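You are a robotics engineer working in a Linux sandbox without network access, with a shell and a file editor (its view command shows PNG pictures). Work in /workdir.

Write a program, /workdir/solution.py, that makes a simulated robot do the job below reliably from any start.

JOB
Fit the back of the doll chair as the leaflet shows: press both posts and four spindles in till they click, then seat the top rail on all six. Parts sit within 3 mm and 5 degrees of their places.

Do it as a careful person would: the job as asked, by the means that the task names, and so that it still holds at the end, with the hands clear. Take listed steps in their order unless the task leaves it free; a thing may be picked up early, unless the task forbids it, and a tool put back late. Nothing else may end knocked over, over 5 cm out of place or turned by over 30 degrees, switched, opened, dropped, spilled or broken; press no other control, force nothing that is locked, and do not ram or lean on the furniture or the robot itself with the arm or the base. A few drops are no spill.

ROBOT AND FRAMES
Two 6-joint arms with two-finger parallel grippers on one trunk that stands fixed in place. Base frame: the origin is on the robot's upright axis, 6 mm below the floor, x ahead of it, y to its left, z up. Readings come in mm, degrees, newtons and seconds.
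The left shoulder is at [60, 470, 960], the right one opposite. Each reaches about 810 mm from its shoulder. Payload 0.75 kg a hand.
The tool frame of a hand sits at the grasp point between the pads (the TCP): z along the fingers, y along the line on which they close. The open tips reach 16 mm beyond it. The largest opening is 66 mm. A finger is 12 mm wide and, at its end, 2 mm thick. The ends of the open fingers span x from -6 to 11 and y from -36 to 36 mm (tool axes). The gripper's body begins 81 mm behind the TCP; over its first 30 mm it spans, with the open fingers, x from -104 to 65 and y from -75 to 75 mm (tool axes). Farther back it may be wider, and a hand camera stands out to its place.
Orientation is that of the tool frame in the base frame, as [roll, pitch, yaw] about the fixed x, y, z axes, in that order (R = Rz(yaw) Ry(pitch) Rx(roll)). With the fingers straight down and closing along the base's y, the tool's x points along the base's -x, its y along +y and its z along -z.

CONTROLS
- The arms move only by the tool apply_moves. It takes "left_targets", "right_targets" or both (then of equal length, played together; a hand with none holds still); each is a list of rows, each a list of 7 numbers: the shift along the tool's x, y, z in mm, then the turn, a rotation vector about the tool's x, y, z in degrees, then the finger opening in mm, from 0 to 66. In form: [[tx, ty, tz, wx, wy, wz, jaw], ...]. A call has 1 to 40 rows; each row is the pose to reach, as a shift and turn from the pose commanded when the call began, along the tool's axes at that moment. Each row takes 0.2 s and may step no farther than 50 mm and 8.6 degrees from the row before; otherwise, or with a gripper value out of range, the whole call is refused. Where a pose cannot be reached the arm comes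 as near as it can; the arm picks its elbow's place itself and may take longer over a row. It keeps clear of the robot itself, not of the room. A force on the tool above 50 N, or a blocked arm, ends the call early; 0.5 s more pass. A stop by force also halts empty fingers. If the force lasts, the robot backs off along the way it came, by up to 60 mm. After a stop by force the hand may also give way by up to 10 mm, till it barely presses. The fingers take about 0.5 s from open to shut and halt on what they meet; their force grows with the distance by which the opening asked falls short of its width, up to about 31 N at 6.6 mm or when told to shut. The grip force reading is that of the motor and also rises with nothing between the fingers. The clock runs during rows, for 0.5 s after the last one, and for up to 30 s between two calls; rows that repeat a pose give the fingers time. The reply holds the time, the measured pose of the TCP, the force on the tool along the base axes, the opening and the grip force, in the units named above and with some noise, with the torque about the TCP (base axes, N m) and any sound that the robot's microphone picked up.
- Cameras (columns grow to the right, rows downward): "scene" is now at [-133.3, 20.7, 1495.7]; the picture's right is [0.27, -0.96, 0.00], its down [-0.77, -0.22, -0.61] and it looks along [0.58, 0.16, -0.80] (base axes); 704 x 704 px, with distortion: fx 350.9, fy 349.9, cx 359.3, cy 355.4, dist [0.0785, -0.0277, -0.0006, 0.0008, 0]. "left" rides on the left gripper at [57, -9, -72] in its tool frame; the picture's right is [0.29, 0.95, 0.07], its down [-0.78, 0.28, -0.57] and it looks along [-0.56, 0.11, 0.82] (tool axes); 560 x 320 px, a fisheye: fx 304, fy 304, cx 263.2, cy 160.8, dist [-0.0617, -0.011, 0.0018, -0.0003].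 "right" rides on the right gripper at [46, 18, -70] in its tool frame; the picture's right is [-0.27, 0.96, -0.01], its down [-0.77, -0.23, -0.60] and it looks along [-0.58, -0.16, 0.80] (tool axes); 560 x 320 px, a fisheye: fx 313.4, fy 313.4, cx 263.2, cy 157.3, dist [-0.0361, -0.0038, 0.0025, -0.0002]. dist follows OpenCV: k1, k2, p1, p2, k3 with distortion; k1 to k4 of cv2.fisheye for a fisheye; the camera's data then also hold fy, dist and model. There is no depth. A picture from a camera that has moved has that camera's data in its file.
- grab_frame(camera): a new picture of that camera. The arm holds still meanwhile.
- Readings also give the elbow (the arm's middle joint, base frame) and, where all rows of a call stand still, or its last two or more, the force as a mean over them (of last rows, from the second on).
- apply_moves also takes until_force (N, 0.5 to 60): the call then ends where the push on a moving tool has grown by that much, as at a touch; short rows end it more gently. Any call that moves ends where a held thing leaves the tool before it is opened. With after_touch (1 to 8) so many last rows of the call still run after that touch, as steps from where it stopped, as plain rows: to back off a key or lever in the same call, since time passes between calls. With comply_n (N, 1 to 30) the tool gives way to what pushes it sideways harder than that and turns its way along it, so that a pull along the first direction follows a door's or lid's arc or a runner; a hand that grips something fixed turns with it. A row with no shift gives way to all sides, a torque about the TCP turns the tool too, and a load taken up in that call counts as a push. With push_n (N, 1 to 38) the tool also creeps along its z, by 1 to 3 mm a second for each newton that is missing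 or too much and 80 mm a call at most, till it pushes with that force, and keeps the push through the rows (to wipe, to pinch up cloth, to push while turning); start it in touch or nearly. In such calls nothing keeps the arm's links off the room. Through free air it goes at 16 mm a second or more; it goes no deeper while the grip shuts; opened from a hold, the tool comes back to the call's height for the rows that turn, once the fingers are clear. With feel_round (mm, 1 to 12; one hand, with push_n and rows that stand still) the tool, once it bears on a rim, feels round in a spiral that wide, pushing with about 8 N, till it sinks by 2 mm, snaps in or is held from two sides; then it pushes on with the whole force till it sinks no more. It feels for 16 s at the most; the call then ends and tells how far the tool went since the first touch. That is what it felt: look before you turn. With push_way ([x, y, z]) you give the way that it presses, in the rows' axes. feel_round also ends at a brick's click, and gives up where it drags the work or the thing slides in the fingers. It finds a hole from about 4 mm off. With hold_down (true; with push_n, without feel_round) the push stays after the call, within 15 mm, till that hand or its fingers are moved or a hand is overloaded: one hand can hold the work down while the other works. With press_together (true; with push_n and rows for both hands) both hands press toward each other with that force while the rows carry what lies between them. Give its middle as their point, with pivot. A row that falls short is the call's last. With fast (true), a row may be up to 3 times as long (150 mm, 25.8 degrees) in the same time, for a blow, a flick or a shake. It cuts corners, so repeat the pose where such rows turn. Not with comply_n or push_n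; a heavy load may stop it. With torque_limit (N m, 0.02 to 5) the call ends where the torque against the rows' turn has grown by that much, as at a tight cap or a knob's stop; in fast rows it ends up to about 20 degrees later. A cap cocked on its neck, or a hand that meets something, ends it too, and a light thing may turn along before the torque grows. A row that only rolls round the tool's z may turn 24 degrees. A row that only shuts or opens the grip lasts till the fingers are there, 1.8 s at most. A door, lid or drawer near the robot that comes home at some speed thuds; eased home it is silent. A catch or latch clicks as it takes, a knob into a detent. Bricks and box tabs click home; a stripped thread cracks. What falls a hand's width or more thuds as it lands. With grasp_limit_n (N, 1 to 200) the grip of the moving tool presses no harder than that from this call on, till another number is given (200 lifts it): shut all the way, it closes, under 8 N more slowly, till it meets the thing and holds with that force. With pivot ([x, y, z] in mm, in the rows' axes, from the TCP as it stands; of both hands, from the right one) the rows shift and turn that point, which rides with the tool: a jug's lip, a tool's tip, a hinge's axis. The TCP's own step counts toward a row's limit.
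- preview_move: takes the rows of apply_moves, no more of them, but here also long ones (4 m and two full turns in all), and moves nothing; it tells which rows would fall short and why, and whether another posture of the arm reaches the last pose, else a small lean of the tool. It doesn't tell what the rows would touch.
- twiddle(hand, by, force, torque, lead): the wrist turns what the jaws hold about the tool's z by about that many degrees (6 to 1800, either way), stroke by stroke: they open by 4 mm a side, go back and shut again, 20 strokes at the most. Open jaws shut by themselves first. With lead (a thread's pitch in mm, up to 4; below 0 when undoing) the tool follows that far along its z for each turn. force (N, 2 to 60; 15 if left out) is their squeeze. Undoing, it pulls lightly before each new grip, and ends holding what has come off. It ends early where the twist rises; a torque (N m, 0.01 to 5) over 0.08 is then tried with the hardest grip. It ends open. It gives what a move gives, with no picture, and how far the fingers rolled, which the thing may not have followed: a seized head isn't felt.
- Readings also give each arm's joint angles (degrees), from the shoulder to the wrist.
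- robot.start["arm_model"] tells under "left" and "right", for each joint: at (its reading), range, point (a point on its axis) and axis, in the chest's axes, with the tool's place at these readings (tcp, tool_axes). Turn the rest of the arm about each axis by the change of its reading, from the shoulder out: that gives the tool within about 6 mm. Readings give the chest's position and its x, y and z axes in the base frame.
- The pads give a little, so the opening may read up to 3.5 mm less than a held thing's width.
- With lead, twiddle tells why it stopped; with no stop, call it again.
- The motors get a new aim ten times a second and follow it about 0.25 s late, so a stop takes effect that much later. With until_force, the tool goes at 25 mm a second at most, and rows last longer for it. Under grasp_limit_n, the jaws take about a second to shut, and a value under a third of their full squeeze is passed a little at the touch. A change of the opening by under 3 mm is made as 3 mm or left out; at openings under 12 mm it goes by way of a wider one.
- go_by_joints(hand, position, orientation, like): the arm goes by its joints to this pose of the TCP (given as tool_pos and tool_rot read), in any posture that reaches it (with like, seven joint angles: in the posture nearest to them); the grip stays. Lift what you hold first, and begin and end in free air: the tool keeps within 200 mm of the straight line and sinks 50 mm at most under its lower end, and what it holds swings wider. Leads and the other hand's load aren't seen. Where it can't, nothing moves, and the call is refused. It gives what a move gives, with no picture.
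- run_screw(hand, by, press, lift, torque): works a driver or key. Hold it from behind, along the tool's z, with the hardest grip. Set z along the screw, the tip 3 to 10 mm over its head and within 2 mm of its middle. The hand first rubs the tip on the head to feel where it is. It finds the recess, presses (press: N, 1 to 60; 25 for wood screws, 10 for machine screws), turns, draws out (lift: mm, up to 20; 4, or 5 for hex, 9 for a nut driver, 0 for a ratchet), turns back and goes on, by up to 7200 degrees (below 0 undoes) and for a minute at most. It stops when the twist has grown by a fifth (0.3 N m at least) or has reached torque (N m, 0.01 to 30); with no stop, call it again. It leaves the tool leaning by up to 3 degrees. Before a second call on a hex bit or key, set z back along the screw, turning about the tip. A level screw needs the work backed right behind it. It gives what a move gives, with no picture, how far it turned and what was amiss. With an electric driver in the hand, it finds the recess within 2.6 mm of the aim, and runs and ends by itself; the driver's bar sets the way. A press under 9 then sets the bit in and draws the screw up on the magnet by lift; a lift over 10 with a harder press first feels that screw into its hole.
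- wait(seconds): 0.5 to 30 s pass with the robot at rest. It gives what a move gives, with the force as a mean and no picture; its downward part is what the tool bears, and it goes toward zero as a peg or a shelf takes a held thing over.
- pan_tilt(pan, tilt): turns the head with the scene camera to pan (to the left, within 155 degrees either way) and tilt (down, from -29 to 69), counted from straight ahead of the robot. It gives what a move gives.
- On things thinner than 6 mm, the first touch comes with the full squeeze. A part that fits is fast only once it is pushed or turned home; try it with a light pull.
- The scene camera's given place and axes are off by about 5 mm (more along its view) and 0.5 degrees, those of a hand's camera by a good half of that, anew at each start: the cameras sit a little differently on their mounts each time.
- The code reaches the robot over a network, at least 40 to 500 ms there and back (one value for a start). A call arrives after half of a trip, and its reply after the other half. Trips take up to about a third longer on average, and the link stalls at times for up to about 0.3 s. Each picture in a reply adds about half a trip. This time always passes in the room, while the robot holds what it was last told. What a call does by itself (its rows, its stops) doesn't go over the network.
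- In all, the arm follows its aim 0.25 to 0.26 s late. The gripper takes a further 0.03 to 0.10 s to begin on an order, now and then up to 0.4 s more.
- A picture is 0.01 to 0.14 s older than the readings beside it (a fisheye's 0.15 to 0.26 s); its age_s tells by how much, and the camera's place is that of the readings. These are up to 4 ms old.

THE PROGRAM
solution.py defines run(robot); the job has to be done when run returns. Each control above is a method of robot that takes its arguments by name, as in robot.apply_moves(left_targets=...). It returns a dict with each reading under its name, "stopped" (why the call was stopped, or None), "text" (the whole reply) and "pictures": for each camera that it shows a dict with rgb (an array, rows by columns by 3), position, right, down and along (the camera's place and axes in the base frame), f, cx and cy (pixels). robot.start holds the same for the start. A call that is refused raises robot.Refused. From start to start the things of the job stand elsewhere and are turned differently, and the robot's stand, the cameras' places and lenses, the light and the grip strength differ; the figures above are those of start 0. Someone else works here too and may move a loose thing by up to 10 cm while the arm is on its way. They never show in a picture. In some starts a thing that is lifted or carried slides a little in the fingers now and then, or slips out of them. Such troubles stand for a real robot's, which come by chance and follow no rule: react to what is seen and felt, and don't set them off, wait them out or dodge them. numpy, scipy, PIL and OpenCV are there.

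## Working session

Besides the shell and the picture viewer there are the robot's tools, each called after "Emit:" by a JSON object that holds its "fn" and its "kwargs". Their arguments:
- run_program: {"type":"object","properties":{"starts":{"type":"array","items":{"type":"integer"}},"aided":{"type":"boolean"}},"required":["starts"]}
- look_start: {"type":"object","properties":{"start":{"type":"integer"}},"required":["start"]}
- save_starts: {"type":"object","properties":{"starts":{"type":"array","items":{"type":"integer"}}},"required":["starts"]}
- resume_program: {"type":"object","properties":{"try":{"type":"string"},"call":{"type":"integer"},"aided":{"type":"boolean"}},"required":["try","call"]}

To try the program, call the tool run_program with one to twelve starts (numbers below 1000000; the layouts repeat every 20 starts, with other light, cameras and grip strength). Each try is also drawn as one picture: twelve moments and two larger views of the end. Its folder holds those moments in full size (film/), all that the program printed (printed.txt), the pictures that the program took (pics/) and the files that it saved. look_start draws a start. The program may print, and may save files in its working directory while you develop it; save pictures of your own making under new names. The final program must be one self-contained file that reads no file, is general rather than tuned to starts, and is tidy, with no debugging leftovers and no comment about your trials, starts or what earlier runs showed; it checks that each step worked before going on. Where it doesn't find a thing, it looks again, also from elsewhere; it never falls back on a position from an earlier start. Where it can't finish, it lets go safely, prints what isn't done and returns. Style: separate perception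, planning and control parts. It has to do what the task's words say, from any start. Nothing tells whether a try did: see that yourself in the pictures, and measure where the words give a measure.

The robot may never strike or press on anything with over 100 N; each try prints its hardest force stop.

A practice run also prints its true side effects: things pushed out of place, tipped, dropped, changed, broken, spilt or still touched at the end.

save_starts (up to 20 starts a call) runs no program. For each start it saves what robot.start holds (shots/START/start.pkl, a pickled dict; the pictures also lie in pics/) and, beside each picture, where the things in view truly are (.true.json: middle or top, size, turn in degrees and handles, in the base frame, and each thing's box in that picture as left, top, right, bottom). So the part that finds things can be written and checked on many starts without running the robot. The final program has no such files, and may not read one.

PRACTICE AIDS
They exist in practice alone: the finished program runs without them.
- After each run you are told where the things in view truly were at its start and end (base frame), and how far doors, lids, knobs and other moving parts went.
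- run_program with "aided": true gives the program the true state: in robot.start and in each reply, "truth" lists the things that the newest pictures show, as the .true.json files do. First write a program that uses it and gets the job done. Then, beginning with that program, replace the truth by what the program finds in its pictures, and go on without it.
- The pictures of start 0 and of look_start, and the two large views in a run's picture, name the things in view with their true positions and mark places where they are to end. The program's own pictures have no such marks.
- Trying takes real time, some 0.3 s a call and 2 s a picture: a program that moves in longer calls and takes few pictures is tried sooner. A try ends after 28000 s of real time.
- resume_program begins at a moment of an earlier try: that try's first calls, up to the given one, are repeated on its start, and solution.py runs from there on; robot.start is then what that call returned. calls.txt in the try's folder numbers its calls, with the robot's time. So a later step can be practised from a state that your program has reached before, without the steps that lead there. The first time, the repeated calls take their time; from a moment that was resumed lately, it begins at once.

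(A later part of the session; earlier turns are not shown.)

View /workdir/v/g0.png

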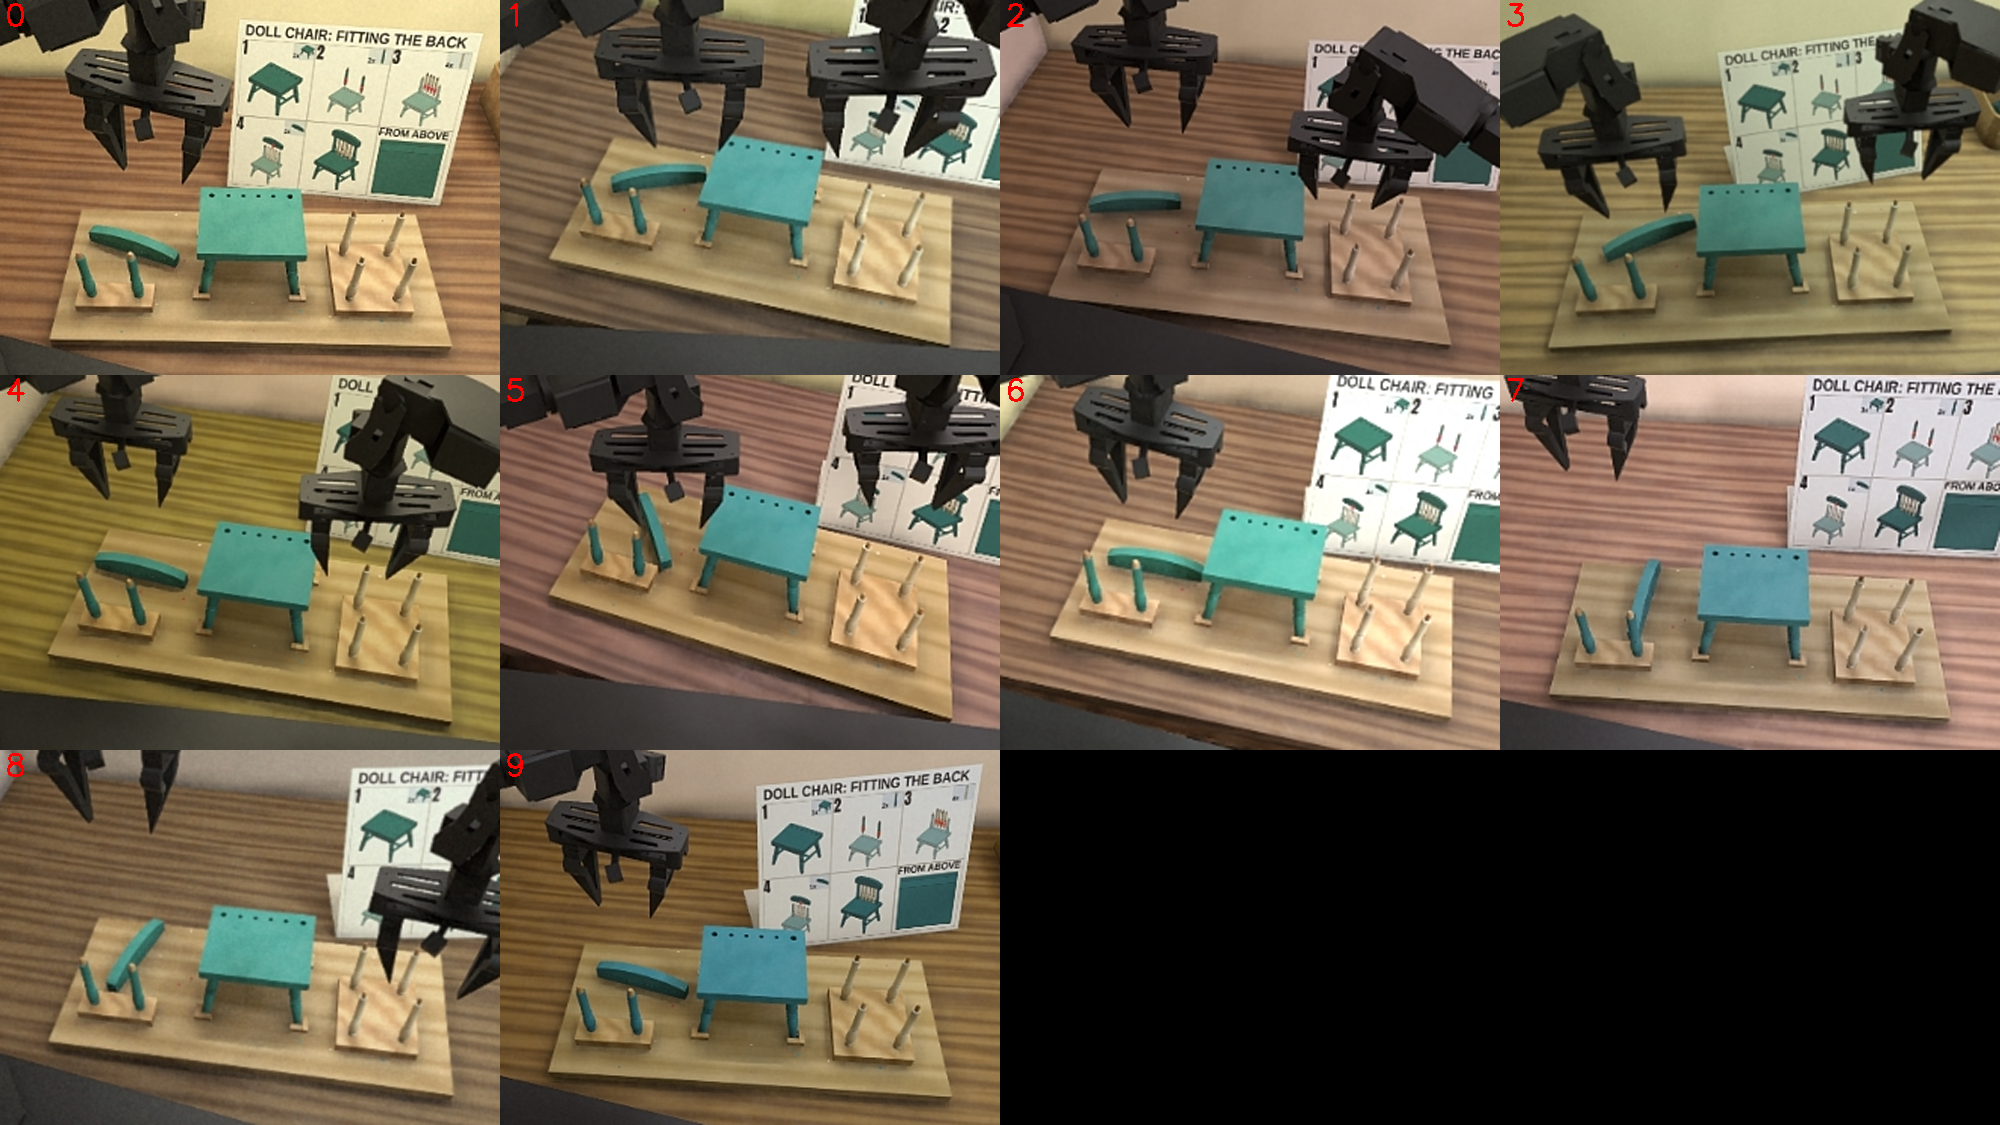

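View /workdir/v/g1.png

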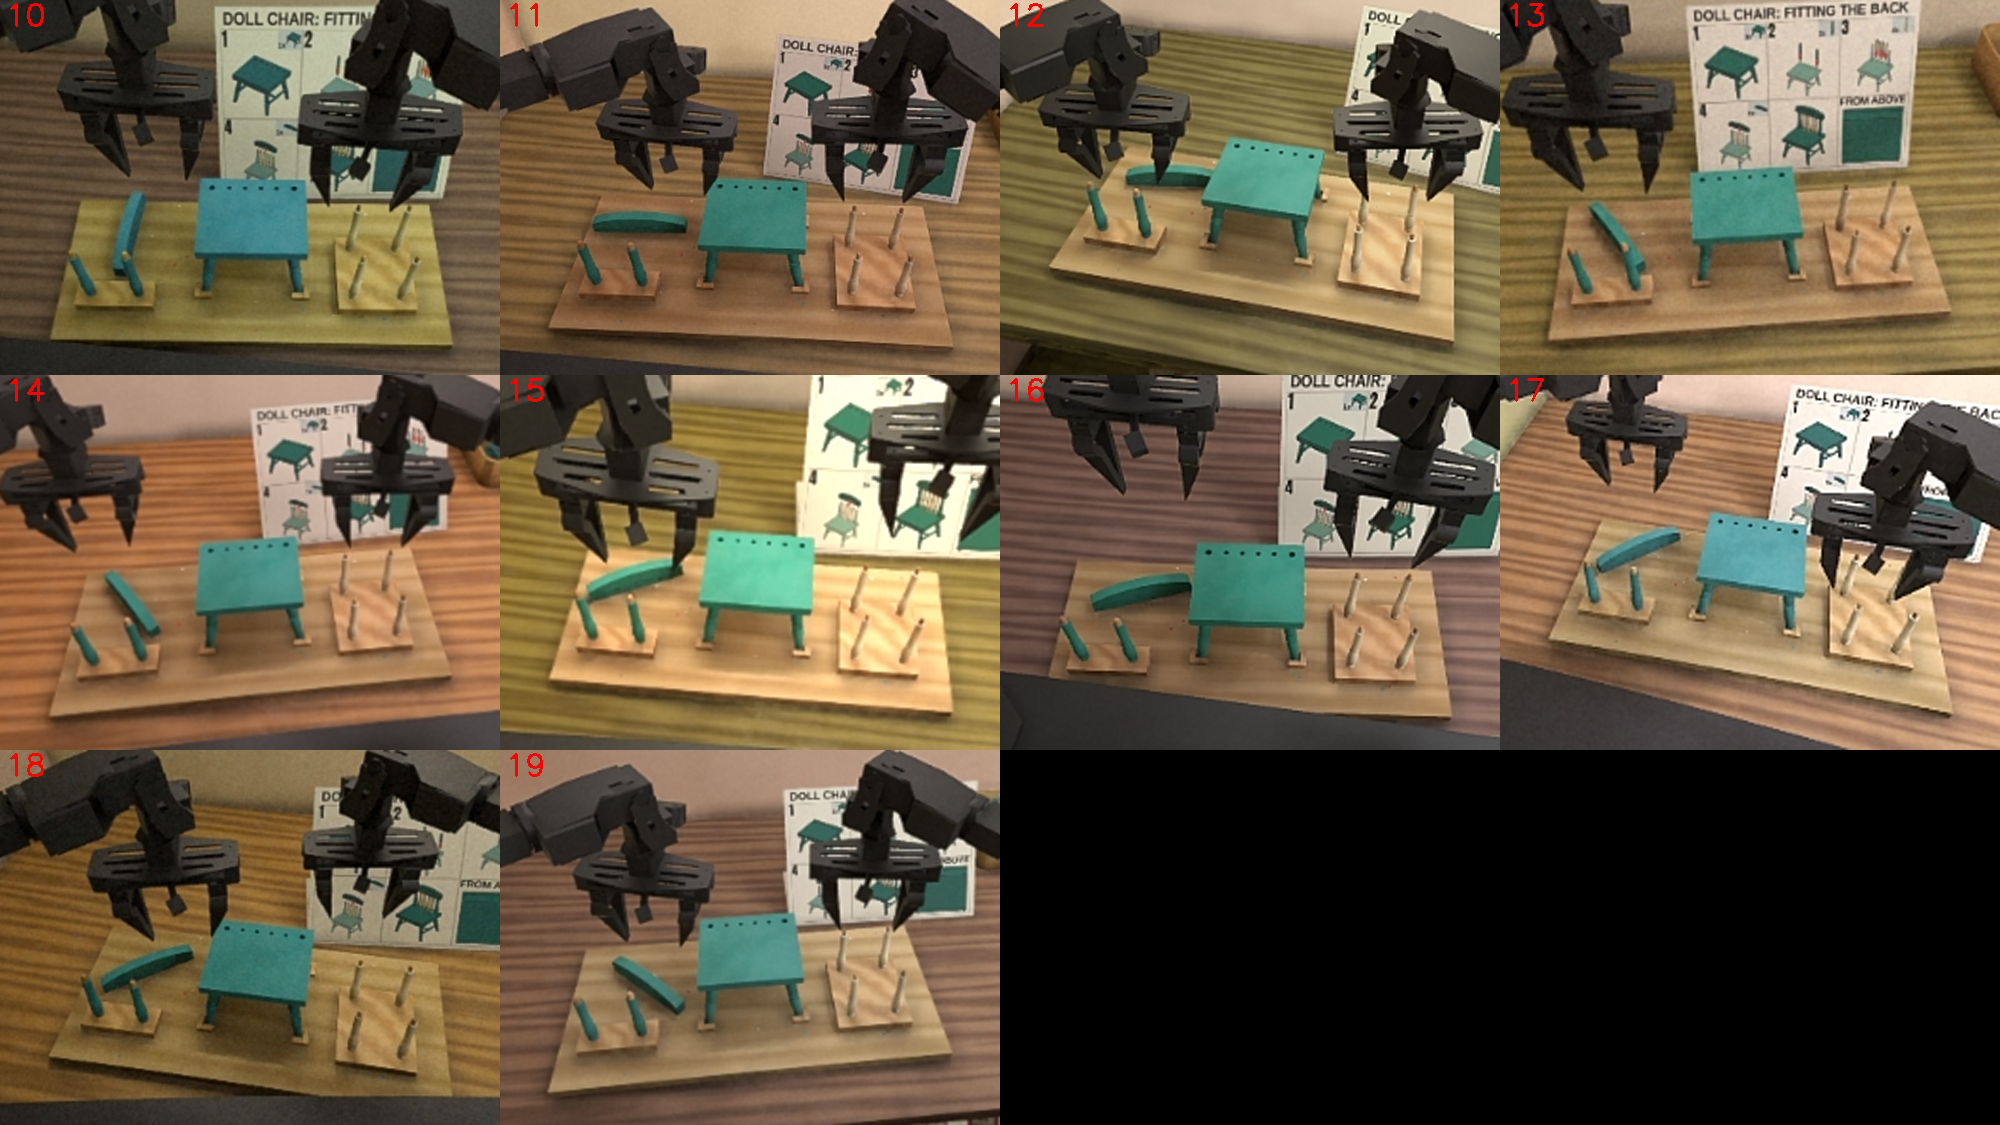

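```bash
cd /workdir && python3 -c "
import pickle,json,numpy as np
np.set_printoptions(precision=2,suppress=True,linewidth=200)
rows=[];rail=[]
for s in range(20):
    t=json.load(open(f'shots/{s}/pics/000_scene.true.json'))['things']
    d=pickle.load(open(f'shots/{s}/start.pkl','rb'))
    g=lambda n:[x for x in t if x['name']==n]
    b=g('chair work board')[0];c=g('doll chair')[0]
    P=np.array([x['centre'] for x in g('back post')+g('spindle')])
    sc=b['size'][0]/631
    rows.append((P,np.array(c['centre']),sc,c['yaw'],c,b,g('top rail')[0],g('spindle')[0]))
    from scipy.spatial.transform import Rotation as Ro
    out=[]
    for h in('left','right'):
        R=Ro.from_euler('xyz',d[h+'_tool_rot'],degrees=True).as_matrix();p=d['pictures'][h]
        out+=[R.T@(p['position']-d[h+'_tool_pos']),R.T@p['along'],R.T@p['right'],p['f'],p['cx'],p['cy'],p['rgb'].shape[:2]]
    print(s,*out)
L=[]
for P,c,sc,yaw,ch,b,r,sp in rows:
    a=np.radians(yaw+90);R=np.array([[np.cos(a),-np.sin(a),0],[np.sin(a),np.cos(a),0],[0,0,1]])
    c0=c.copy();c0[2]=ch['foot_top_z'][1]
    L.append(np.r_[((P-c0)@R/sc).ravel(),np.array(ch['size'])/sc,np.array(r['size'])/sc,np.array(sp['size'])/sc,(np.array(b['centre'])-c0)@R/sc,np.array(b['size'])/sc,(np.array(sp['foot_top_z'])-c0[2])/sc,(np.array(r['foot_top_z'])-c0[2])/sc])
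    print(round(sc,3),(np.array(r['centre'])-c0)@R/sc,(r['yaw']-yaw)%360)
L=np.array(L);print(L.mean(0));print(L.std(0))
"
```

```text
0 [ 56.81  -9.22 -72.35] [-0.56  0.11  0.82] [0.29 0.95 0.07] 304.0 263.2 160.8 (320, 560) [ 45.71  18.12 -69.49] [-0.58 -0.15  0.8 ] [-0.27  0.96 -0.01] 313.4 263.2 157.3 (320, 560)
1 [ 55.44 -12.41 -73.28] [-0.55  0.1   0.83] [0.26 0.96 0.05] 318.1 271.7 157.8 (320, 560) [ 50.52  11.83 -73.88] [-0.6  -0.21  0.77] [-0.21  0.97  0.1 ] 296.5 279.6 165.1 (320, 560)
2 [ 52.5  -15.37 -71.87] [-0.58  0.17  0.8 ] [ 0.21  0.98 -0.06] 293.4 281.5 169.5 (320, 560) [ 50.48  12.54 -69.13] [-0.58 -0.14  0.8 ] [-0.26  0.97 -0.01] 317.2 273.9 156.8 (320, 560)
3 [ 46.78 -16.26 -69.08] [-0.52  0.12  0.85] [ 0.22  0.98 -0.01] 320.5 279.0 163.5 (320, 560) [ 49.44  16.49 -72.89] [-0.63 -0.12  0.77] [-0.2   0.98 -0.01] 292.5 279.4 163.3 (320, 560)
4 [ 50.42 -12.88 -70.58] [-0.58  0.22  0.78] [ 0.26  0.96 -0.07] 295.9 285.3 154.4 (320, 560) [ 45.7   16.91 -71.03] [-0.59 -0.11  0.8 ] [-0.16  0.99  0.03] 307.6 275.6 166.2 (320, 560)
5 [ 45.17 -11.13 -69.63] [-0.52  0.19  0.83] [ 0.25  0.97 -0.06] 305.4 284.2 156.1 (320, 560) [ 52.25  16.78 -72.85] [-0.61 -0.18  0.77] [-0.22  0.97  0.05] 303.0 265.4 162.2 (320, 560)
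6 [ 50.74 -16.38 -70.72] [-0.53  0.17  0.83] [ 0.23  0.97 -0.05] 298.7 279.3 160.2 (320, 560) [ 48.     9.39 -72.96] [-0.5  -0.18  0.85] [-0.24  0.97  0.06] 296.0 269.3 167.4 (320, 560)
7 [ 49.03  -7.3  -73.41] [-0.63  0.14  0.76] [ 0.21  0.98 -0.01] 312.1 269.3 159.1 (320, 560) [ 49.95   7.23 -71.7 ] [-0.54 -0.11  0.83] [-0.31  0.95 -0.08] 285.0 263.2 154.9 (320, 560)
8 [ 52.02 -16.2  -74.23] [-0.56  0.2   0.8 ] [ 0.26  0.96 -0.05] 297.7 278.5 161.3 (320, 560) [ 54.58   8.08 -72.94] [-0.51 -0.18  0.84] [-0.21  0.97  0.08] 304.1 267.4 152.1 (320, 560)
9 [ 52.42  -7.98 -70.92] [-0.54  0.14  0.83] [0.26 0.97 0.01] 304.1 278.4 160.7 (320, 560) [ 47.73  13.62 -74.07] [-0.54 -0.19  0.82] [-0.26  0.97  0.06] 306.1 283.5 155.9 (320, 560)
10 [ 52.02  -7.35 -72.42] [-0.55  0.13  0.83] [ 0.22  0.98 -0.01] 287.8 272.4 164.0 (320, 560) [ 47.34   9.18 -68.34] [-0.57 -0.08  0.82] [-0.27  0.96 -0.09] 301.0 286.6 158.8 (320, 560)
11 [ 48.45 -11.27 -70.64] [-0.56  0.08  0.83] [0.3  0.95 0.11] 290.7 271.5 166.2 (320, 560) [ 48.03  19.01 -69.62] [-0.61 -0.18  0.77] [-0.26  0.97  0.02] 304.8 275.9 154.7 (320, 560)
12 [ 52.72 -10.38 -73.02] [-0.63  0.15  0.76] [ 0.21  0.98 -0.02] 314.2 276.9 166.8 (320, 560) [ 52.29  12.23 -70.1 ] [-0.61 -0.15  0.78] [-0.17  0.98  0.05] 292.7 285.7 158.2 (320, 560)
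13 [ 54.6  -18.45 -71.82] [-0.64  0.15  0.75] [0.31 0.95 0.08] 288.2 290.0 160.3 (320, 560) [ 49.74   7.27 -71.29] [-0.54 -0.21  0.81] [-0.34  0.94  0.01] 312.4 291.0 161.6 (320, 560)
14 [ 50.89 -14.05 -70.21] [-0.61  0.15  0.77] [0.32 0.95 0.06] 305.0 280.2 167.0 (320, 560) [ 52.5   18.82 -72.07] [-0.64 -0.18  0.75] [-0.26  0.97  0.02] 301.2 275.0 159.2 (320, 560)
15 [ 48.36 -14.85 -74.26] [-0.62  0.16  0.77] [0.26 0.96 0.01] 308.5 263.8 154.9 (320, 560) [ 54.31  10.64 -72.74] [-0.61 -0.15  0.78] [-0.19  0.98  0.04] 292.9 270.6 160.0 (320, 560)
16 [ 53.92 -14.85 -74.16] [-0.54  0.12  0.84] [0.31 0.95 0.06] 310.7 266.8 154.2 (320, 560) [ 52.72  15.23 -71.79] [-0.63 -0.12  0.76] [-0.27  0.96 -0.07] 324.2 272.9 154.0 (320, 560)
17 [ 54.24 -14.31 -70.84] [-0.59  0.18  0.78] [ 0.28  0.96 -0.01] 285.6 282.4 158.2 (320, 560) [ 55.38   9.73 -71.04] [-0.54 -0.1   0.84] [-0.31  0.95 -0.09] 288.9 296.8 158.5 (320, 560)
18 [ 56.59 -12.79 -74.87] [-0.61  0.12  0.78] [0.29 0.95 0.09] 301.6 289.5 160.6 (320, 560) [ 51.5    7.53 -70.35] [-0.58 -0.23  0.78] [-0.27  0.96  0.08] 295.6 284.2 159.2 (320, 560)
19 [ 56.75 -17.72 -74.2 ] [-0.61  0.1   0.78] [0.27 0.96 0.09] 298.6 276.5 151.8 (320, 560) [ 45.75  18.26 -69.08] [-0.58 -0.17  0.79] [-0.28  0.96 -0.  ] 312.7 281.9 152.5 (320, 560)
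1.0 [ 25.49 203.33 -88.  ] 159.0
1.011 [ 35.26 193.01 -88.02] 22.0
1.038 [ 32.84 220.31 -88.63] 10.0
1.035 [ 44.94 180.45 -88.9 ] 26.0
1.038 [ 24.35 218.02 -88.63] 354.0
0.975 [ 13.94 195.97 -88.24] 126.0
1.024 [ 19.67 188.72 -87.91] 0.0
0.978 [ 35.82 186.92 -87.95] 84.0
0.975 [ 33.33 217.02 -88.24] 73.0
1.01 [ 31.02 190.75 -88.16] 166.0
1.002 [ 43.75 213.66 -87.86] 265.0
1.01 [ 43.11 216.96 -88.16] 181.0
0.987 [ 49.7  190.22 -88.12] 189.0
0.978 [ 31.57 220.01 -88.97] 301.0
1.005 [ 35.83 218.96 -88.58] 305.0
0.978 [ 45.37 213.54 -88.97] 28.0
1.0 [ 46.82 187.13 -88.  ] 19.0
1.033 [ 46.15 216.03 -88.07] 221.0
0.997 [ 19.96 210.31 -89.28] 37.0
1.01 [ 16.51 185.52 -88.16] 137.0
[ -85.48  258.45  -43.97  -85.63  181.89  -43.97  -86.23 -162.21  -43.97  -86.38 -238.56  -43.97    9.28 -162.44  -43.97    9.19 -238.88  -43.97  170.56  150.64  107.66  168.22   19.17   38.19
   16.68   16.68  117.68  -19.13    0.3  -108.86  631.    286.84   37.24 -102.73   14.89 -107.51  -69.12]
[1.37 0.45 0.3  0.92 0.54 0.3  0.76 0.58 0.3  1.13 0.54 0.3  0.77 0.45 0.3  1.05 0.45 0.3  0.3  0.28 0.27 0.29 0.26 0.33 0.28 0.28 0.26 0.51 0.4  0.44 0.   0.35 0.35 0.44 0.48 0.44 0.35]
```

```bash
mkdir -p /workdir/dev && cd /workdir && cat > dev/base0.py <<'EOF'
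import numpy as np, pickle, time
from scipy.spatial.transform import Rotation as Ro
np.set_printoptions(precision=2,suppress=True,linewidth=200)
LOG=[]
def rz(a): return Ro.from_euler('z',a,degrees=True).as_matrix()
def ry(a): return Ro.from_euler('y',a,degrees=True).as_matrix()
def rx(a): return Ro.from_euler('x',a,degrees=True).as_matrix()
DOWN=np.diag([-1.,1,-1])
def ori(yaw,pitch=0): return rz(yaw)@ry(-pitch)@DOWN
class Arm:
    def __init__(s,robot,h):
        s.r=robot;s.h=h;s.read(robot.start);s.cp=s.p.copy();s.cR=s.R.copy();s.jaw=s.gap
    def read(s,d):
        h=s.h;s.d=d
        s.p=np.array(d[h+'_tool_pos'],float);s.R=Ro.from_euler('xyz',d[h+'_tool_rot'],degrees=True).as_matrix();s.gap=d[h+'_finger_gap']
    def rows(s,p,R,jaw,step=30,astep=7,hold=0):
        t=s.cR.T@(np.array(p)-s.cp);w=Ro.from_matrix(s.cR.T@R).as_rotvec(degrees=True)
        n=max(1,int(np.ceil(max(np.linalg.norm(t)/step,np.linalg.norm(w)/astep))))
        return [[*map(float,t*min(k,n)/n),*map(float,w*min(k,n)/n),float(jaw)] for k in range(1,n+1+hold)]
    def go(s,p=None,R=None,jaw=None,step=30,astep=7,hold=0,**kw):
        p=s.cp if p is None else np.array(p,float);R=s.cR if R is None else R
        if jaw is not None:s.jaw=jaw
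        t0=time.time()
        d=s.r.apply_moves(**{s.h+'_targets':s.rows(p,R,s.jaw,step,astep,hold)},**kw)
        s.read(d);s.cp=p.copy();s.cR=R.copy()
        LOG.append(('move',s.h,p,R,{k:v for k,v in d.items()}))
        print(s.h,'t',d['t'],'cmd',p,'err',s.p-p,'rot',Ro.from_matrix(s.R@R.T).as_rotvec(degrees=True),'F',d[s.h+'_contact_force'],'gap',s.gap,d[s.h+'_grip_force'],'q',d[s.h+'_joint angles'],d['stopped'],list(d['pictures']),round(time.time()-t0,2))
        return d
def grab(robot,c):
    d=robot.grab_frame(camera=c);LOG.append(('pic',c,d));return d
def save(): pickle.dump(LOG,open('log.pkl','wb'))
EOF
cat > dev/e1.py <<'EOF'
def run(robot):
    try: main(robot)
    finally: save()
def main(robot):
    print([a for a in dir(robot) if not a.startswith('_')])
    L=Arm(robot,'left');R=Arm(robot,'right')
    d=L.go([330,290,1000],ori(15));print(d['text']);print(d.keys());print(d.get('truth'))
    d=grab(robot,'left');print(d['text']);print(d.keys());print(d.get('truth'))
    L.go([330,290,930],ori(15));grab(robot,'left')
    L.go([500,150,1000],ori(15));grab(robot,'left')
    L.go([510,150,930],ori(15));grab(robot,'left')
    for k in range(4): L.go(L.cp+[0,1,0]);
    for k in range(4): L.go(L.cp+[0,-1,0]);
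    for k in range(4): L.go(L.cp+[1,0,0]);
    for k in range(4): L.go(L.cp+[-1,0,0]);
    grab(robot,'left');grab(robot,'scene')
    L.go([500,150,1000],ori(-75));grab(robot,'left')
    L.go([500,150,980],ori(-45,45));grab(robot,'left')
    L.go([500,200,980],ori(-45,80));grab(robot,'left');grab(robot,'scene')
    R.go([436,-117,1050],ori(15));grab(robot,'right')
    R.go([436,-117,930],ori(15));grab(robot,'right')
    R.go([400,-160,950],ori(45,60));grab(robot,'right')
    R.go([400,-160,870],ori(45,60));grab(robot,'right');grab(robot,'scene')
    R.go([400,-160,1000],ori(45,60))
EOF
cat dev/base0.py dev/e1.py > solution.py
```

```text
(no output)
```

Emit:
{"fn": "run_program", "kwargs": {"starts": [0], "aided": true}}

```text
start 0: the program ran to its end; ended at 53 s after 43 calls; force stops 0; side effects: none; picture: runs/002_start0/film.png
truly, at the start (base frame, mm): top rail middle [431.0, 339.0, 785.0], turned 84.0 degrees; back post middle [310.0, 364.0, 829.0], turned 92.0 degrees; back post middle [330.0, 290.0, 829.0], turned -105.0 degrees; spindle middle [417.0, -43.0, 829.0], turned 3.0 degrees; spindle middle [436.0, -117.0, 829.0], turned 164.0 degrees; spindle middle [509.0, -18.0, 829.0], turned 107.0 degrees; spindle middle [528.0, -92.0, 829.0], turned 23.0 degrees; doll chair middle [459.0, 136.0, 819.0], turned -75.0 degrees; folded teal t-shirt middle [597.0, -523.0, 775.0]; folded teal t-shirt middle [605.0, -522.0, 756.0]; chair work board middle [440.0, 132.0, 764.0], turned -75.0 degrees
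truly, at the end (base frame, mm): top rail middle [431.0, 339.0, 785.0], turned 84.0 degrees; back post middle [310.0, 364.0, 829.0], turned 92.0 degrees; back post middle [330.0, 290.0, 829.0], turned -105.0 degrees; spindle middle [417.0, -43.0, 829.0], turned 3.0 degrees; spindle middle [436.0, -117.0, 829.0], turned 164.0 degrees; spindle middle [509.0, -18.0, 829.0], turned 107.0 degrees; spindle middle [528.0, -92.0, 829.0], turned 23.0 degrees; doll chair middle [459.0, 136.0, 819.0], turned -75.0 degrees; chair work board middle [440.0, 132.0, 764.0], turned -75.0 degrees; chair leaflet middle [776.0, 36.0, 877.0], turned -82.0 degrees
2  0.32 -0.  ] F [-19.9, 14.3, -4.9] gap 66.0 0.0 q [35.3, 45.0, 0.0, 45.0, 0.2, 90.3, 50.2] None [] 0.55
left t 21.1 cmd [513. 150. 930.] err [-0.2 -1.3  2. ] rot [-0.03  0.1   0.  ] F [-21.1, 15.1, -5.0] gap 66.0 0.1 q [35.3, 45.4, 0.0, 43.9, 0.2, 90.8, 50.2] None [] 0.56
left t 22.1 cmd [514. 150. 930.] err [-1.  -1.5  1.9] rot [-0.03  0.1   0.  ] F [-22.3, 14.5, -4.8] gap 66.0 0.0 q [35.3, 45.5, 0.0, 43.8, 0.2, 90.8, 50.2] None [] 0.58
left t 23.2 cmd [513. 150. 930.] err [ 0.1 -1.5  1.9] rot [-0.03  0.1   0.  ] F [-13.2, 8.1, -2.0] gap 66.0 0.0 q [35.3, 45.5, 0.0, 43.7, 0.2, 90.9, 50.2] None [] 0.52
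left t 24.2 cmd [512. 150. 930.] err [ 1.2 -1.7  1.9] rot [-0.12  0.07  0.  ] F [6.4, -5.1, 6.0] gap 66.0 0.0 q [35.3, 45.5, 0.0, 43.7, 0.2, 90.8, 50.2] None [] 0.81
left t 25.4 cmd [511. 150. 930.] err [ 1.2 -1.2 -0.1] rot [ 0.12  0.34 -0.  ] F [11.3, -6.9, 5.5] gap 66.0 0.0 q [35.3, 45.5, 0.0, 44.1, 0.2, 90.7, 50.2] None [] 0.53
left t 26.5 cmd [510. 150. 930.] err [ 1.1 -0.2 -4.2] rot [ 0.33  0.71 -0.  ] F [13.3, -8.8, 4.2] gap 66.0 0.2 q [35.3, 45.6, 0.0, 44.9, 0.2, 90.4, 50.2] None [] 0.55
left t 31.0 cmd [ 500.  150. 1000.] err [  1.5   1.5 -10. ] rot [0.54 1.08 0.51] F [-11.8, 9.1, -8.0] gap 66.0 0.0 q [35.7, 45.1, 0.0, 33.4, 0.2, 102.7, -38.8] None [] 1.97
left t 34.1 cmd [500. 150. 980.] err [  1.4  -0.5 -13.9] rot [ 1.28  1.69 -0.18] F [14.1, -8.2, -0.6] gap 66.0 0.0 q [32.9, 15.5, 0.0, 98.2, 20.1, 25.6, -27.2] None [] 1.4
left t 36.7 cmd [500. 200. 980.] err [ 1.  -2.5  6.7] rot [-0.06 -0.37 -0.32] F [3.0, -1.1, 5.9] gap 66.0 0.0 q [23.6, 12.9, 0.0, 123.9, 146.6, 41.3, -157.8] None [] 1.12
right t 42.2 cmd [ 436. -117. 1050.] err [ 1.2 -0.4 -3.8] rot [-0.97 -0.26  0.1 ] F [-14.9, -13.6, -7.9] gap 66.0 0.0 q [43.4, 37.6, 0.0, 36.0, -0.9, 106.9, 28.0] None [] 2.68
right t 44.4 cmd [ 436. -117.  930.] err [  0.6  -2.  -11.3] rot [-1.78  0.45  0.11] F [9.0, 8.3, 1.6] gap 66.0 0.0 q [43.3, 36.0, 0.0, 63.5, -0.9, 82.1, 28.3] None [] 0.92
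right t 47.9 cmd [ 400. -160.  950.] err [  2.   -1.1 -13.7] rot [-1.79  0.9  -0.33] F [6.9, 8.1, -5.1] gap 66.0 0.1 q [40.9, 4.0, 0.0, 131.3, -12.3, -13.5, 9.3] None [] 1.48
right t 49.9 cmd [ 400. -160.  870.] err [ 4.5 -0.8  3. ] rot [-0.63 -0.64 -0.06] F [0.7, 0.9, 5.7] gap 66.0 0.0 q [40.4, 15.9, 0.0, 133.9, -6.9, -30.0, 2.9] None [] 0.77
right t 53.0 cmd [ 400. -160. 1000.] err [  1.3  -4.4 -16.4] rot [-1.56  0.98 -0.69] F [3.8, -1.9, -5.3] gap 66.0 0.0 q [40.6, -2.9, 0.0, 128.3, -39.5, -4.6, 37.1] None [] 0.99
```

```bash
cd /workdir; ls runs/002_start0 runs/002_start0/*/; cut -c1-400 runs/002_start0/printed.txt | head -70; head -20 runs/002_start0/calls.txt
```

```text
runs/002_start0:
calls.txt
film
film.png
log.pkl
pics
printed.txt
solution.py

runs/002_start0/film/:
00_0s.png
01_7s.png
02_13s.png
03_18s.png
04_23s.png
05_27s.png
06_34s.png
07_38s.png
08_44s.png
09_50s.png
10_51s.png
11_53s.png

runs/002_start0/pics/:
000_left.json
000_left.png
000_right.json
000_right.png
000_scene.json
000_scene.png
002_left.json
002_left.png
004_left.json
004_left.png
007_left.json
007_left.png
009_left.json
009_left.png
029_left.json
029_left.png
030_scene.json
030_scene.png
032_left.json
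032_left.png
035_left.json
035_left.png
037_left.json
037_left.png
038_scene.json
038_scene.png
040_right.json
040_right.png
043_right.json
043_right.png
045_right.json
045_right.png
048_right.json
048_right.png
049_scene.json
049_scene.png
['Refused', 'start']
left t 1.7 cmd [ 330.  290. 1000.] err [ 0.  -0.8  0.1] rot [ 0.33  0.71 -0.2 ] F [7.0, -5.8, 4.3] gap 66.0 0.0 q [33.7, -4.8, 0.0, 107.1, 0.1, 78.5, 48.5] None [] 0.93
t: 1.7
left_tool_pos: [330.0, 289.2, 1000.1]
left_tool_rot: [179.5, -0.6, -165.2]
left_contact_force: [7.0, -5.8, 4.3]
left_moment: [0.23, 0.18, -0.03]
left_finger_gap: 66.0
left_grip_force: 0.0
left_joint angles: [33.7, -4.8, 0.0, 107.1, 0.1, 78.5, 48.5]
left_elbow: [88.8, 451.0, 1263.9]
right_tool_pos: [380.2, -643.6, 1049.3]
right_tool_rot: [178.8, -1.7, 179.9]
right_contact_force: [1.7, 0.0, 0.2]
right_moment: [-0.04, 0.13, -0.02]
right_finger_gap: 66.0
right_grip_force: 0.1
right_joint angles: [-28.6, 2.3, 0.0, 89.2, 0.2, 90.5, -28.5]
right_elbow: [123.0, -504.0, 1256.9]
left joints allow a turn about the tool's z of: [220.0, -120.0]
chest position: [0.0, 0.2, 960.0]
chest axes: [[1.0, 0.0, 0.0], [0.0, 1.0, 0.0], [0.0, 0.0, 1.0]]
head pan, tilt: [15.7, 52.7]
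dict_keys(['stopped', 'text', 't', 'left_tool_pos', 'left_tool_rot', 'left_contact_force', 'left_moment', 'left_finger_gap', 'left_grip_force', 'left_joint angles', 'left_elbow', 'right_tool_pos', 'right_tool_rot', 'right_contact_force', 'right_moment', 'right_finger_gap', 'right_grip_force', 'right_joint angles', 'right_elbow', "left joints allow a turn about the tool's z of", 'chest position', '
[{'name': 'top rail', 'centre': [431.0, 339.0, 785.0], 'size': [168.0, 19.0, 38.0], 'yaw': 84.0, 'tilt': 0, 'foot_top_z': [766.0, 804.0]}, {'name': 'back post', 'centre': [310.0, 364.0, 829.0], 'size': [20.0, 20.0, 118.0], 'yaw': 92.0, 'tilt': 0, 'foot_top_z': [771.0, 888.0]}, {'name': 'back post', 'centre': [330.0, 290.0, 829.0], 'size': [20.0, 20.0, 118.0], 'yaw': -105.0, 'tilt': 0, 'foot_top_z'
taken
dict_keys(['stopped', 'text', 'taken', 'truth', 'pictures'])
[{'name': 'top rail', 'centre': [431.0, 339.0, 785.0], 'size': [168.0, 19.0, 38.0], 'yaw': 84.0, 'tilt': 0, 'foot_top_z': [766.0, 804.0]}, {'name': 'back post', 'centre': [310.0, 364.0, 829.0], 'size': [20.0, 20.0, 118.0], 'yaw': 92.0, 'tilt': 0, 'foot_top_z': [771.0, 888.0]}, {'name': 'back post', 'centre': [330.0, 290.0, 829.0], 'size': [20.0, 20.0, 118.0], 'yaw': -105.0, 'tilt': 0, 'foot_top_z'
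left t 3.8 cmd [330. 290. 930.] err [-0.2  0.1  7.7] rot [-0.41 -0.42 -0.  ] F [1.6, -0.3, 5.2] gap 66.0 0.0 q [33.6, -1.9, 0.0, 116.4, 0.2, 65.0, 48.5] None [] 1.02
left t 6.8 cmd [ 500.  150. 1000.] err [-1.4  1.2  4.1] rot [-0.05  0.19  0.  ] F [-19.4, 14.6, -7.5] gap 66.0 0.0 q [35.9, 43.8, 0.0, 33.0, 0.2, 103.3, 50.9] None [] 1.45
left t 8.8 cmd [510. 150. 930.] err [-3.6 -1.9 -5.5] rot [ 0.57  0.98 -0.01] F [14.4, -11.5, 2.6] gap 66.0 0.1 q [35.7, 45.1, 0.0, 46.0, 0.2, 90.1, 50.7] None [] 0.84
left t 10.5 cmd [510. 151. 930.] err [-2.8 -2.1 -6.4] rot [ 0.57  0.98 -0.01] F [9.3, -7.3, 2.0] gap 66.0 0.0 q [35.6, 45.1, 0.0, 46.2, 0.2, 89.9, 50.6] None [] 0.6
left t 11.5 cmd [510. 152. 930.] err [-2.5 -2.9 -7.6] rot [ 0.57  0.98 -0.01] F [15.4, -11.7, 3.0] gap 66.0 0.1 q [35.6, 45.1, 0.0, 46.3, 0.2, 89.7, 50.5] None [] 0.54
left t 12.6 cmd [510. 153. 930.] err [ -2.8  -2.  -11.5] rot [ 0.71  1.22 -0.01] F [17.3, -13.9, 3.4] gap 66.0 0.0 q [35.4, 45.1, 0.0, 47.1, 0.2, 89.3, 50.4] None [] 0.55
left t 13.6 cmd [510. 154. 930.] err [ -2.   -1.9 -11.7] rot [ 0.71  1.22 -0.01] F [14.3, -10.8, 0.9] gap 66.0 0.2 q [35.3, 45.1, 0.0, 47.1, 0.2, 89.2, 50.2] None [] 0.78
left t 14.7 cmd [510. 153. 930.] err [ -2.   -0.8 -11.7] rot [ 0.71  1.22 -0.01] F [-2.8, 0.4, -3.5] gap 66.0 0.0 q [35.3, 45.1, 0.0, 47.2, 0.2, 89.2, 50.2] None [] 0.5
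left t 15.7 cmd [510. 152. 930.] err [ -1.6   0.  -11. ] rot [ 0.64  1.1  -0.01] F [-12.1, 8.5, -5.4] gap 66.0 0.1 q [35.3, 45.1, 0.0, 47.0, 0.2, 89.3, 50.2] None [] 0.49
left t 16.7 cmd [510. 151. 930.] err [-1.1  0.3 -9.1] rot [ 0.57  0.98 -0.01] F [-12.6, 9.5, -5.3] gap 66.0 0.0 q [35.3, 45.1, 0.0, 46.6, 0.2, 89.4, 50.2] None [] 0.52
left t 17.9 cmd [510. 150. 930.] err [ 0.3  0.6 -5.3] rot [ 0.26  0.59 -0.  ] F [-16.6, 12.2, -4.8] gap 66.0 0.0 q [35.3, 45.1, 0.0, 45.9, 0.2, 89.7, 50.2] None [] 0.59
left t 19.0 cmd [511. 150. 930.] err [-0.2  0.1 -3.5] rot [ 0.19  0.46 -0.  ] F [-17.0, 13.4, -4.6] gap 66.0 0.0 q [35.3, 45.1, 0.0, 45.6, 0.2, 89.9, 50.2] None [] 0.84
left t 20.1 cmd [512. 150. 930.] err [-0.4 -0.5 -0.1] rot [ 0.02  0.32 -0.  ] F [-19.9, 14.3, -4.9] gap 66.0 0.0 q [35.3, 45.0, 0.0, 45.0, 0.2, 90.3, 50.2] None [] 0.55
left t 21.1 cmd [513. 150. 930.] err [-0.2 -1.3  2. ] rot [-0.03  0.1   0.  ] F [-21.1, 15.1, -5.0] gap 66.0 0.1 q [35.3, 45.4, 0.0, 43.9, 0.2, 90.8, 50.2] None [] 0.56
left t 22.1 cmd [514. 150. 930.] err [-1.  -1.5  1.9] rot [-0.03  0.1   0.  ] F [-22.3, 14.5, -4.8] gap 66.0 0.0 q [35.3, 45.5, 0.0, 43.8, 0.2, 90.8, 50.2] None [] 0.58
left t 23.2 cmd [513. 150. 930.] err [ 0.1 -1.5  1.9] rot [-0.03  0.1   0.  ] F [-13.2, 8.1, -2.0] gap 66.0 0.0 q [35.3, 45.5, 0.0, 43.7, 0.2, 90.9, 50.2] None [] 0.52
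left t 24.2 cmd [512. 150. 930.] err [ 1.2 -1.7  1.9] rot [-0.12  0.07  0.  ] F [6.4, -5.1, 6.0] gap 66.0 0.0 q [35.3, 45.5, 0.0, 43.7, 0.2, 90.8, 50.2] None [] 0.81
left t 25.4 cmd [511. 150. 930.] err [ 1.2 -1.2 -0.1] rot [ 0.12  0.34 -0.  ] F [11.3, -6.9, 5.5] gap 66.0 0.0 q [35.3, 45.5, 0.0, 44.1, 0.2, 90.7, 50.2] None [] 0.53
left t 26.5 cmd [510. 150. 930.] err [ 1.1 -0.2 -4.2] rot [ 0.33  0.71 -0.  ] F [13.3, -8.8, 4.2] gap 66.0 0.2 q [35.3, 45.6, 0.0, 44.9, 0.2, 90.4, 50.2] None [] 0.55
left t 31.0 cmd [ 500.  150. 1000.] err [  1.5   1.5 -10. ] rot [0.54 1.08 0.51] F [-11.8, 9.1, -8.0] gap 66.0 0.0 q [35.7, 45.1, 0.0, 33.4, 0.2, 102.7, -38.8] None [] 1.97
left t 34.1 cmd [500. 150. 980.] err [  1.4  -0.5 -13.9] rot [ 1.28  1.69 -0.18] F [14.1, -8.2, -0.6] gap 66.0 0.0 q [32.9, 15.5, 0.0, 98.2, 20.1, 25.6, -27.2] None [] 1.4
left t 36.7 cmd [500. 200. 980.] err [ 1.  -2.5  6.7] rot [-0.06 -0.37 -0.32] F [3.0, -1.1, 5.9] gap 66.0 0.0 q [23.6, 12.9, 0.0, 123.9, 146.6, 41.3, -157.8] None [] 1.12
right t 42.2 cmd [ 436. -117. 1050.] err [ 1.2 -0.4 -3.8] rot [-0.97 -0.26  0.1 ] F [-14.9, -13.6, -7.9] gap 66.0 0.0 q [43.4, 37.6, 0.0, 36.0, -0.9, 106.9, 28.0] None [] 2.68
right t 44.4 cmd [ 436. -117.  930.] err [  0.6  -2.  -11.3] rot [-1.78  0.45  0.11] F [9.0, 8.3, 1.6] gap 66.0 0.0 q [43.3, 36.0, 0.0, 63.5, -0.9, 82.1, 28.3] None [] 0.92
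right t 47.9 cmd [ 400. -160.  950.] err [  2.   -1.1 -13.7] rot [-1.79  0.9  -0.33] F [6.9, 8.1, -5.1] gap 66.0 0.1 q [40.9, 4.0, 0.0, 131.3, -12.3, -13.5, 9.3] None [] 1.48
right t 49.9 cmd [ 400. -160.  870.] err [ 4.5 -0.8  3. ] rot [-0.63 -0.64 -0.06] F [0.7, 0.9, 5.7] gap 66.0 0.0 q [40.4, 15.9, 0.0, 133.9, -6.9, -30.0, 2.9] None [] 0.77
right t 53.0 cmd [ 400. -160. 1000.] err [  1.3  -4.4 -16.4] rot [-1.56  0.98 -0.69] F [3.8, -1.9, -5.3] gap 66.0 0.0 q [40.6, -2.9, 0.0, 128.3, -39.5, -4.6, 37.1] None [] 0.99
1 1.7 s apply_moves
2 2.1 s grab_frame
3 3.8 s apply_moves
4 4.2 s grab_frame
5 6.8 s apply_moves
6 7.2 s grab_frame
7 8.8 s apply_moves
8 9.3 s grab_frame
9 10.5 s apply_moves
10 11.5 s apply_moves
11 12.6 s apply_moves
12 13.6 s apply_moves
13 14.7 s apply_moves
14 15.7 s apply_moves
15 16.7 s apply_moves
16 17.9 s apply_moves
17 19.0 s apply_moves
18 20.1 s apply_moves
19 21.1 s apply_moves
20 22.1 s apply_moves
```

View /workdir/runs/002_start0/film.png

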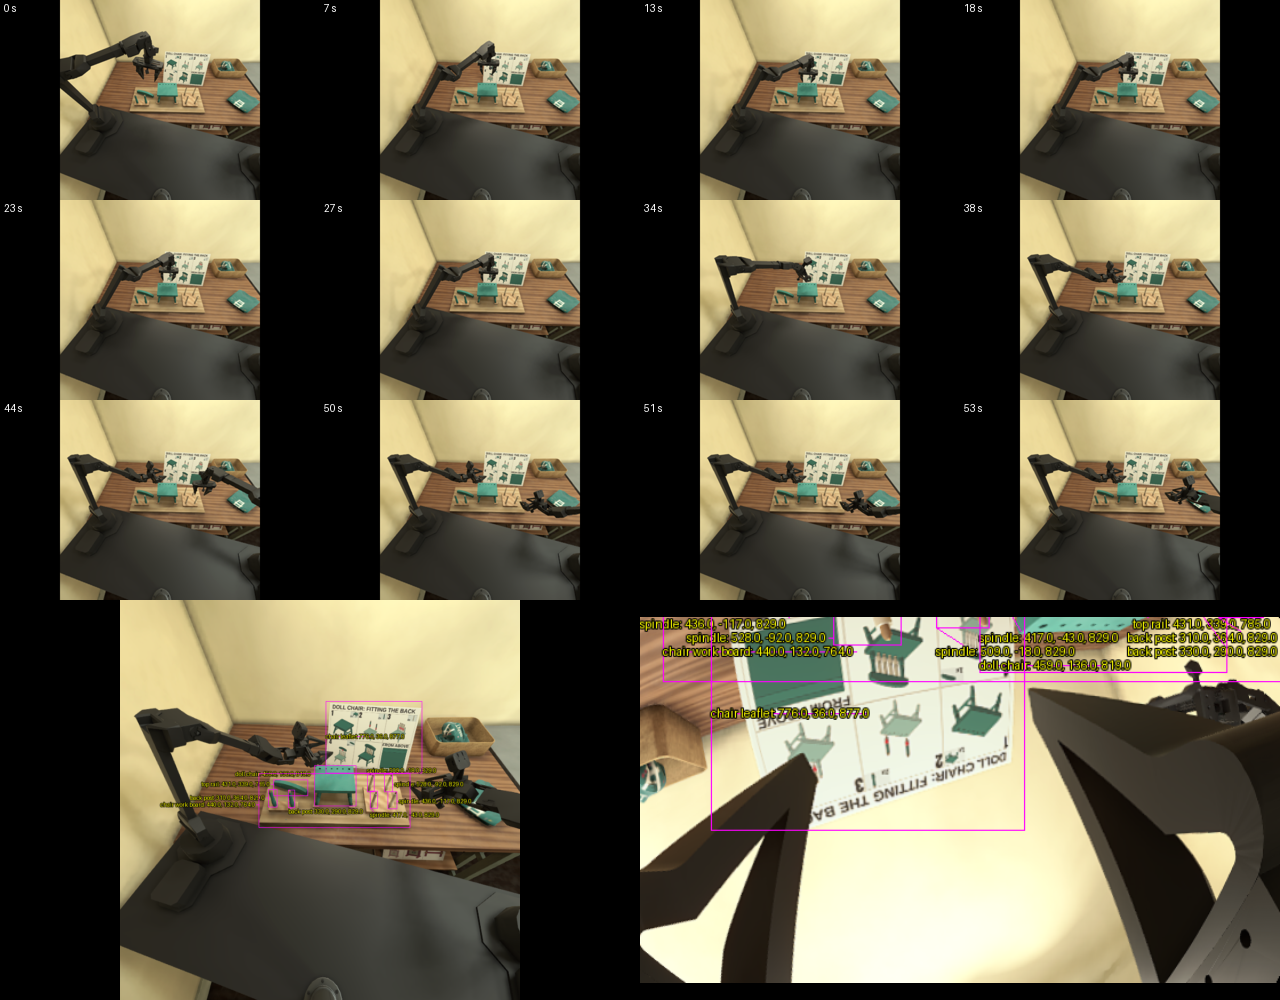

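```bash
cd /workdir && cat > dev/tile.py <<'EOF'
import sys,cv2,numpy as np,os
def tile(ims,cols,labels=None):
    h=max(i.shape[0] for i in ims);w=max(i.shape[1] for i in ims)
    out=np.zeros((h*((len(ims)+cols-1)//cols),w*cols,3),np.uint8)
    for k,i in enumerate(ims):
        y,x=k//cols*h,k%cols*w;out[y:y+i.shape[0],x:x+i.shape[1]]=i
        if labels:cv2.putText(out,str(labels[k]),(x+4,y+16),0,0.55,(0,0,255),2)
    return out
if __name__=='__main__':
    cols=int(sys.argv[1]);f=float(sys.argv[2])
    ims=[cv2.resize(cv2.imread(p),None,fx=f,fy=f,interpolation=cv2.INTER_CUBIC) for p in sys.argv[3:]]
    cv2.imwrite('/workdir/v/a.png',tile(ims,cols,[os.path.basename(p)[:-4] for p in sys.argv[3:]]))
EOF
P=runs/002_start0/pics; python3 dev/tile.py 3 1.15 $P/00[2-9]_left.png $P/03*left.png $P/04*right.png
```

```text
(no output)
```

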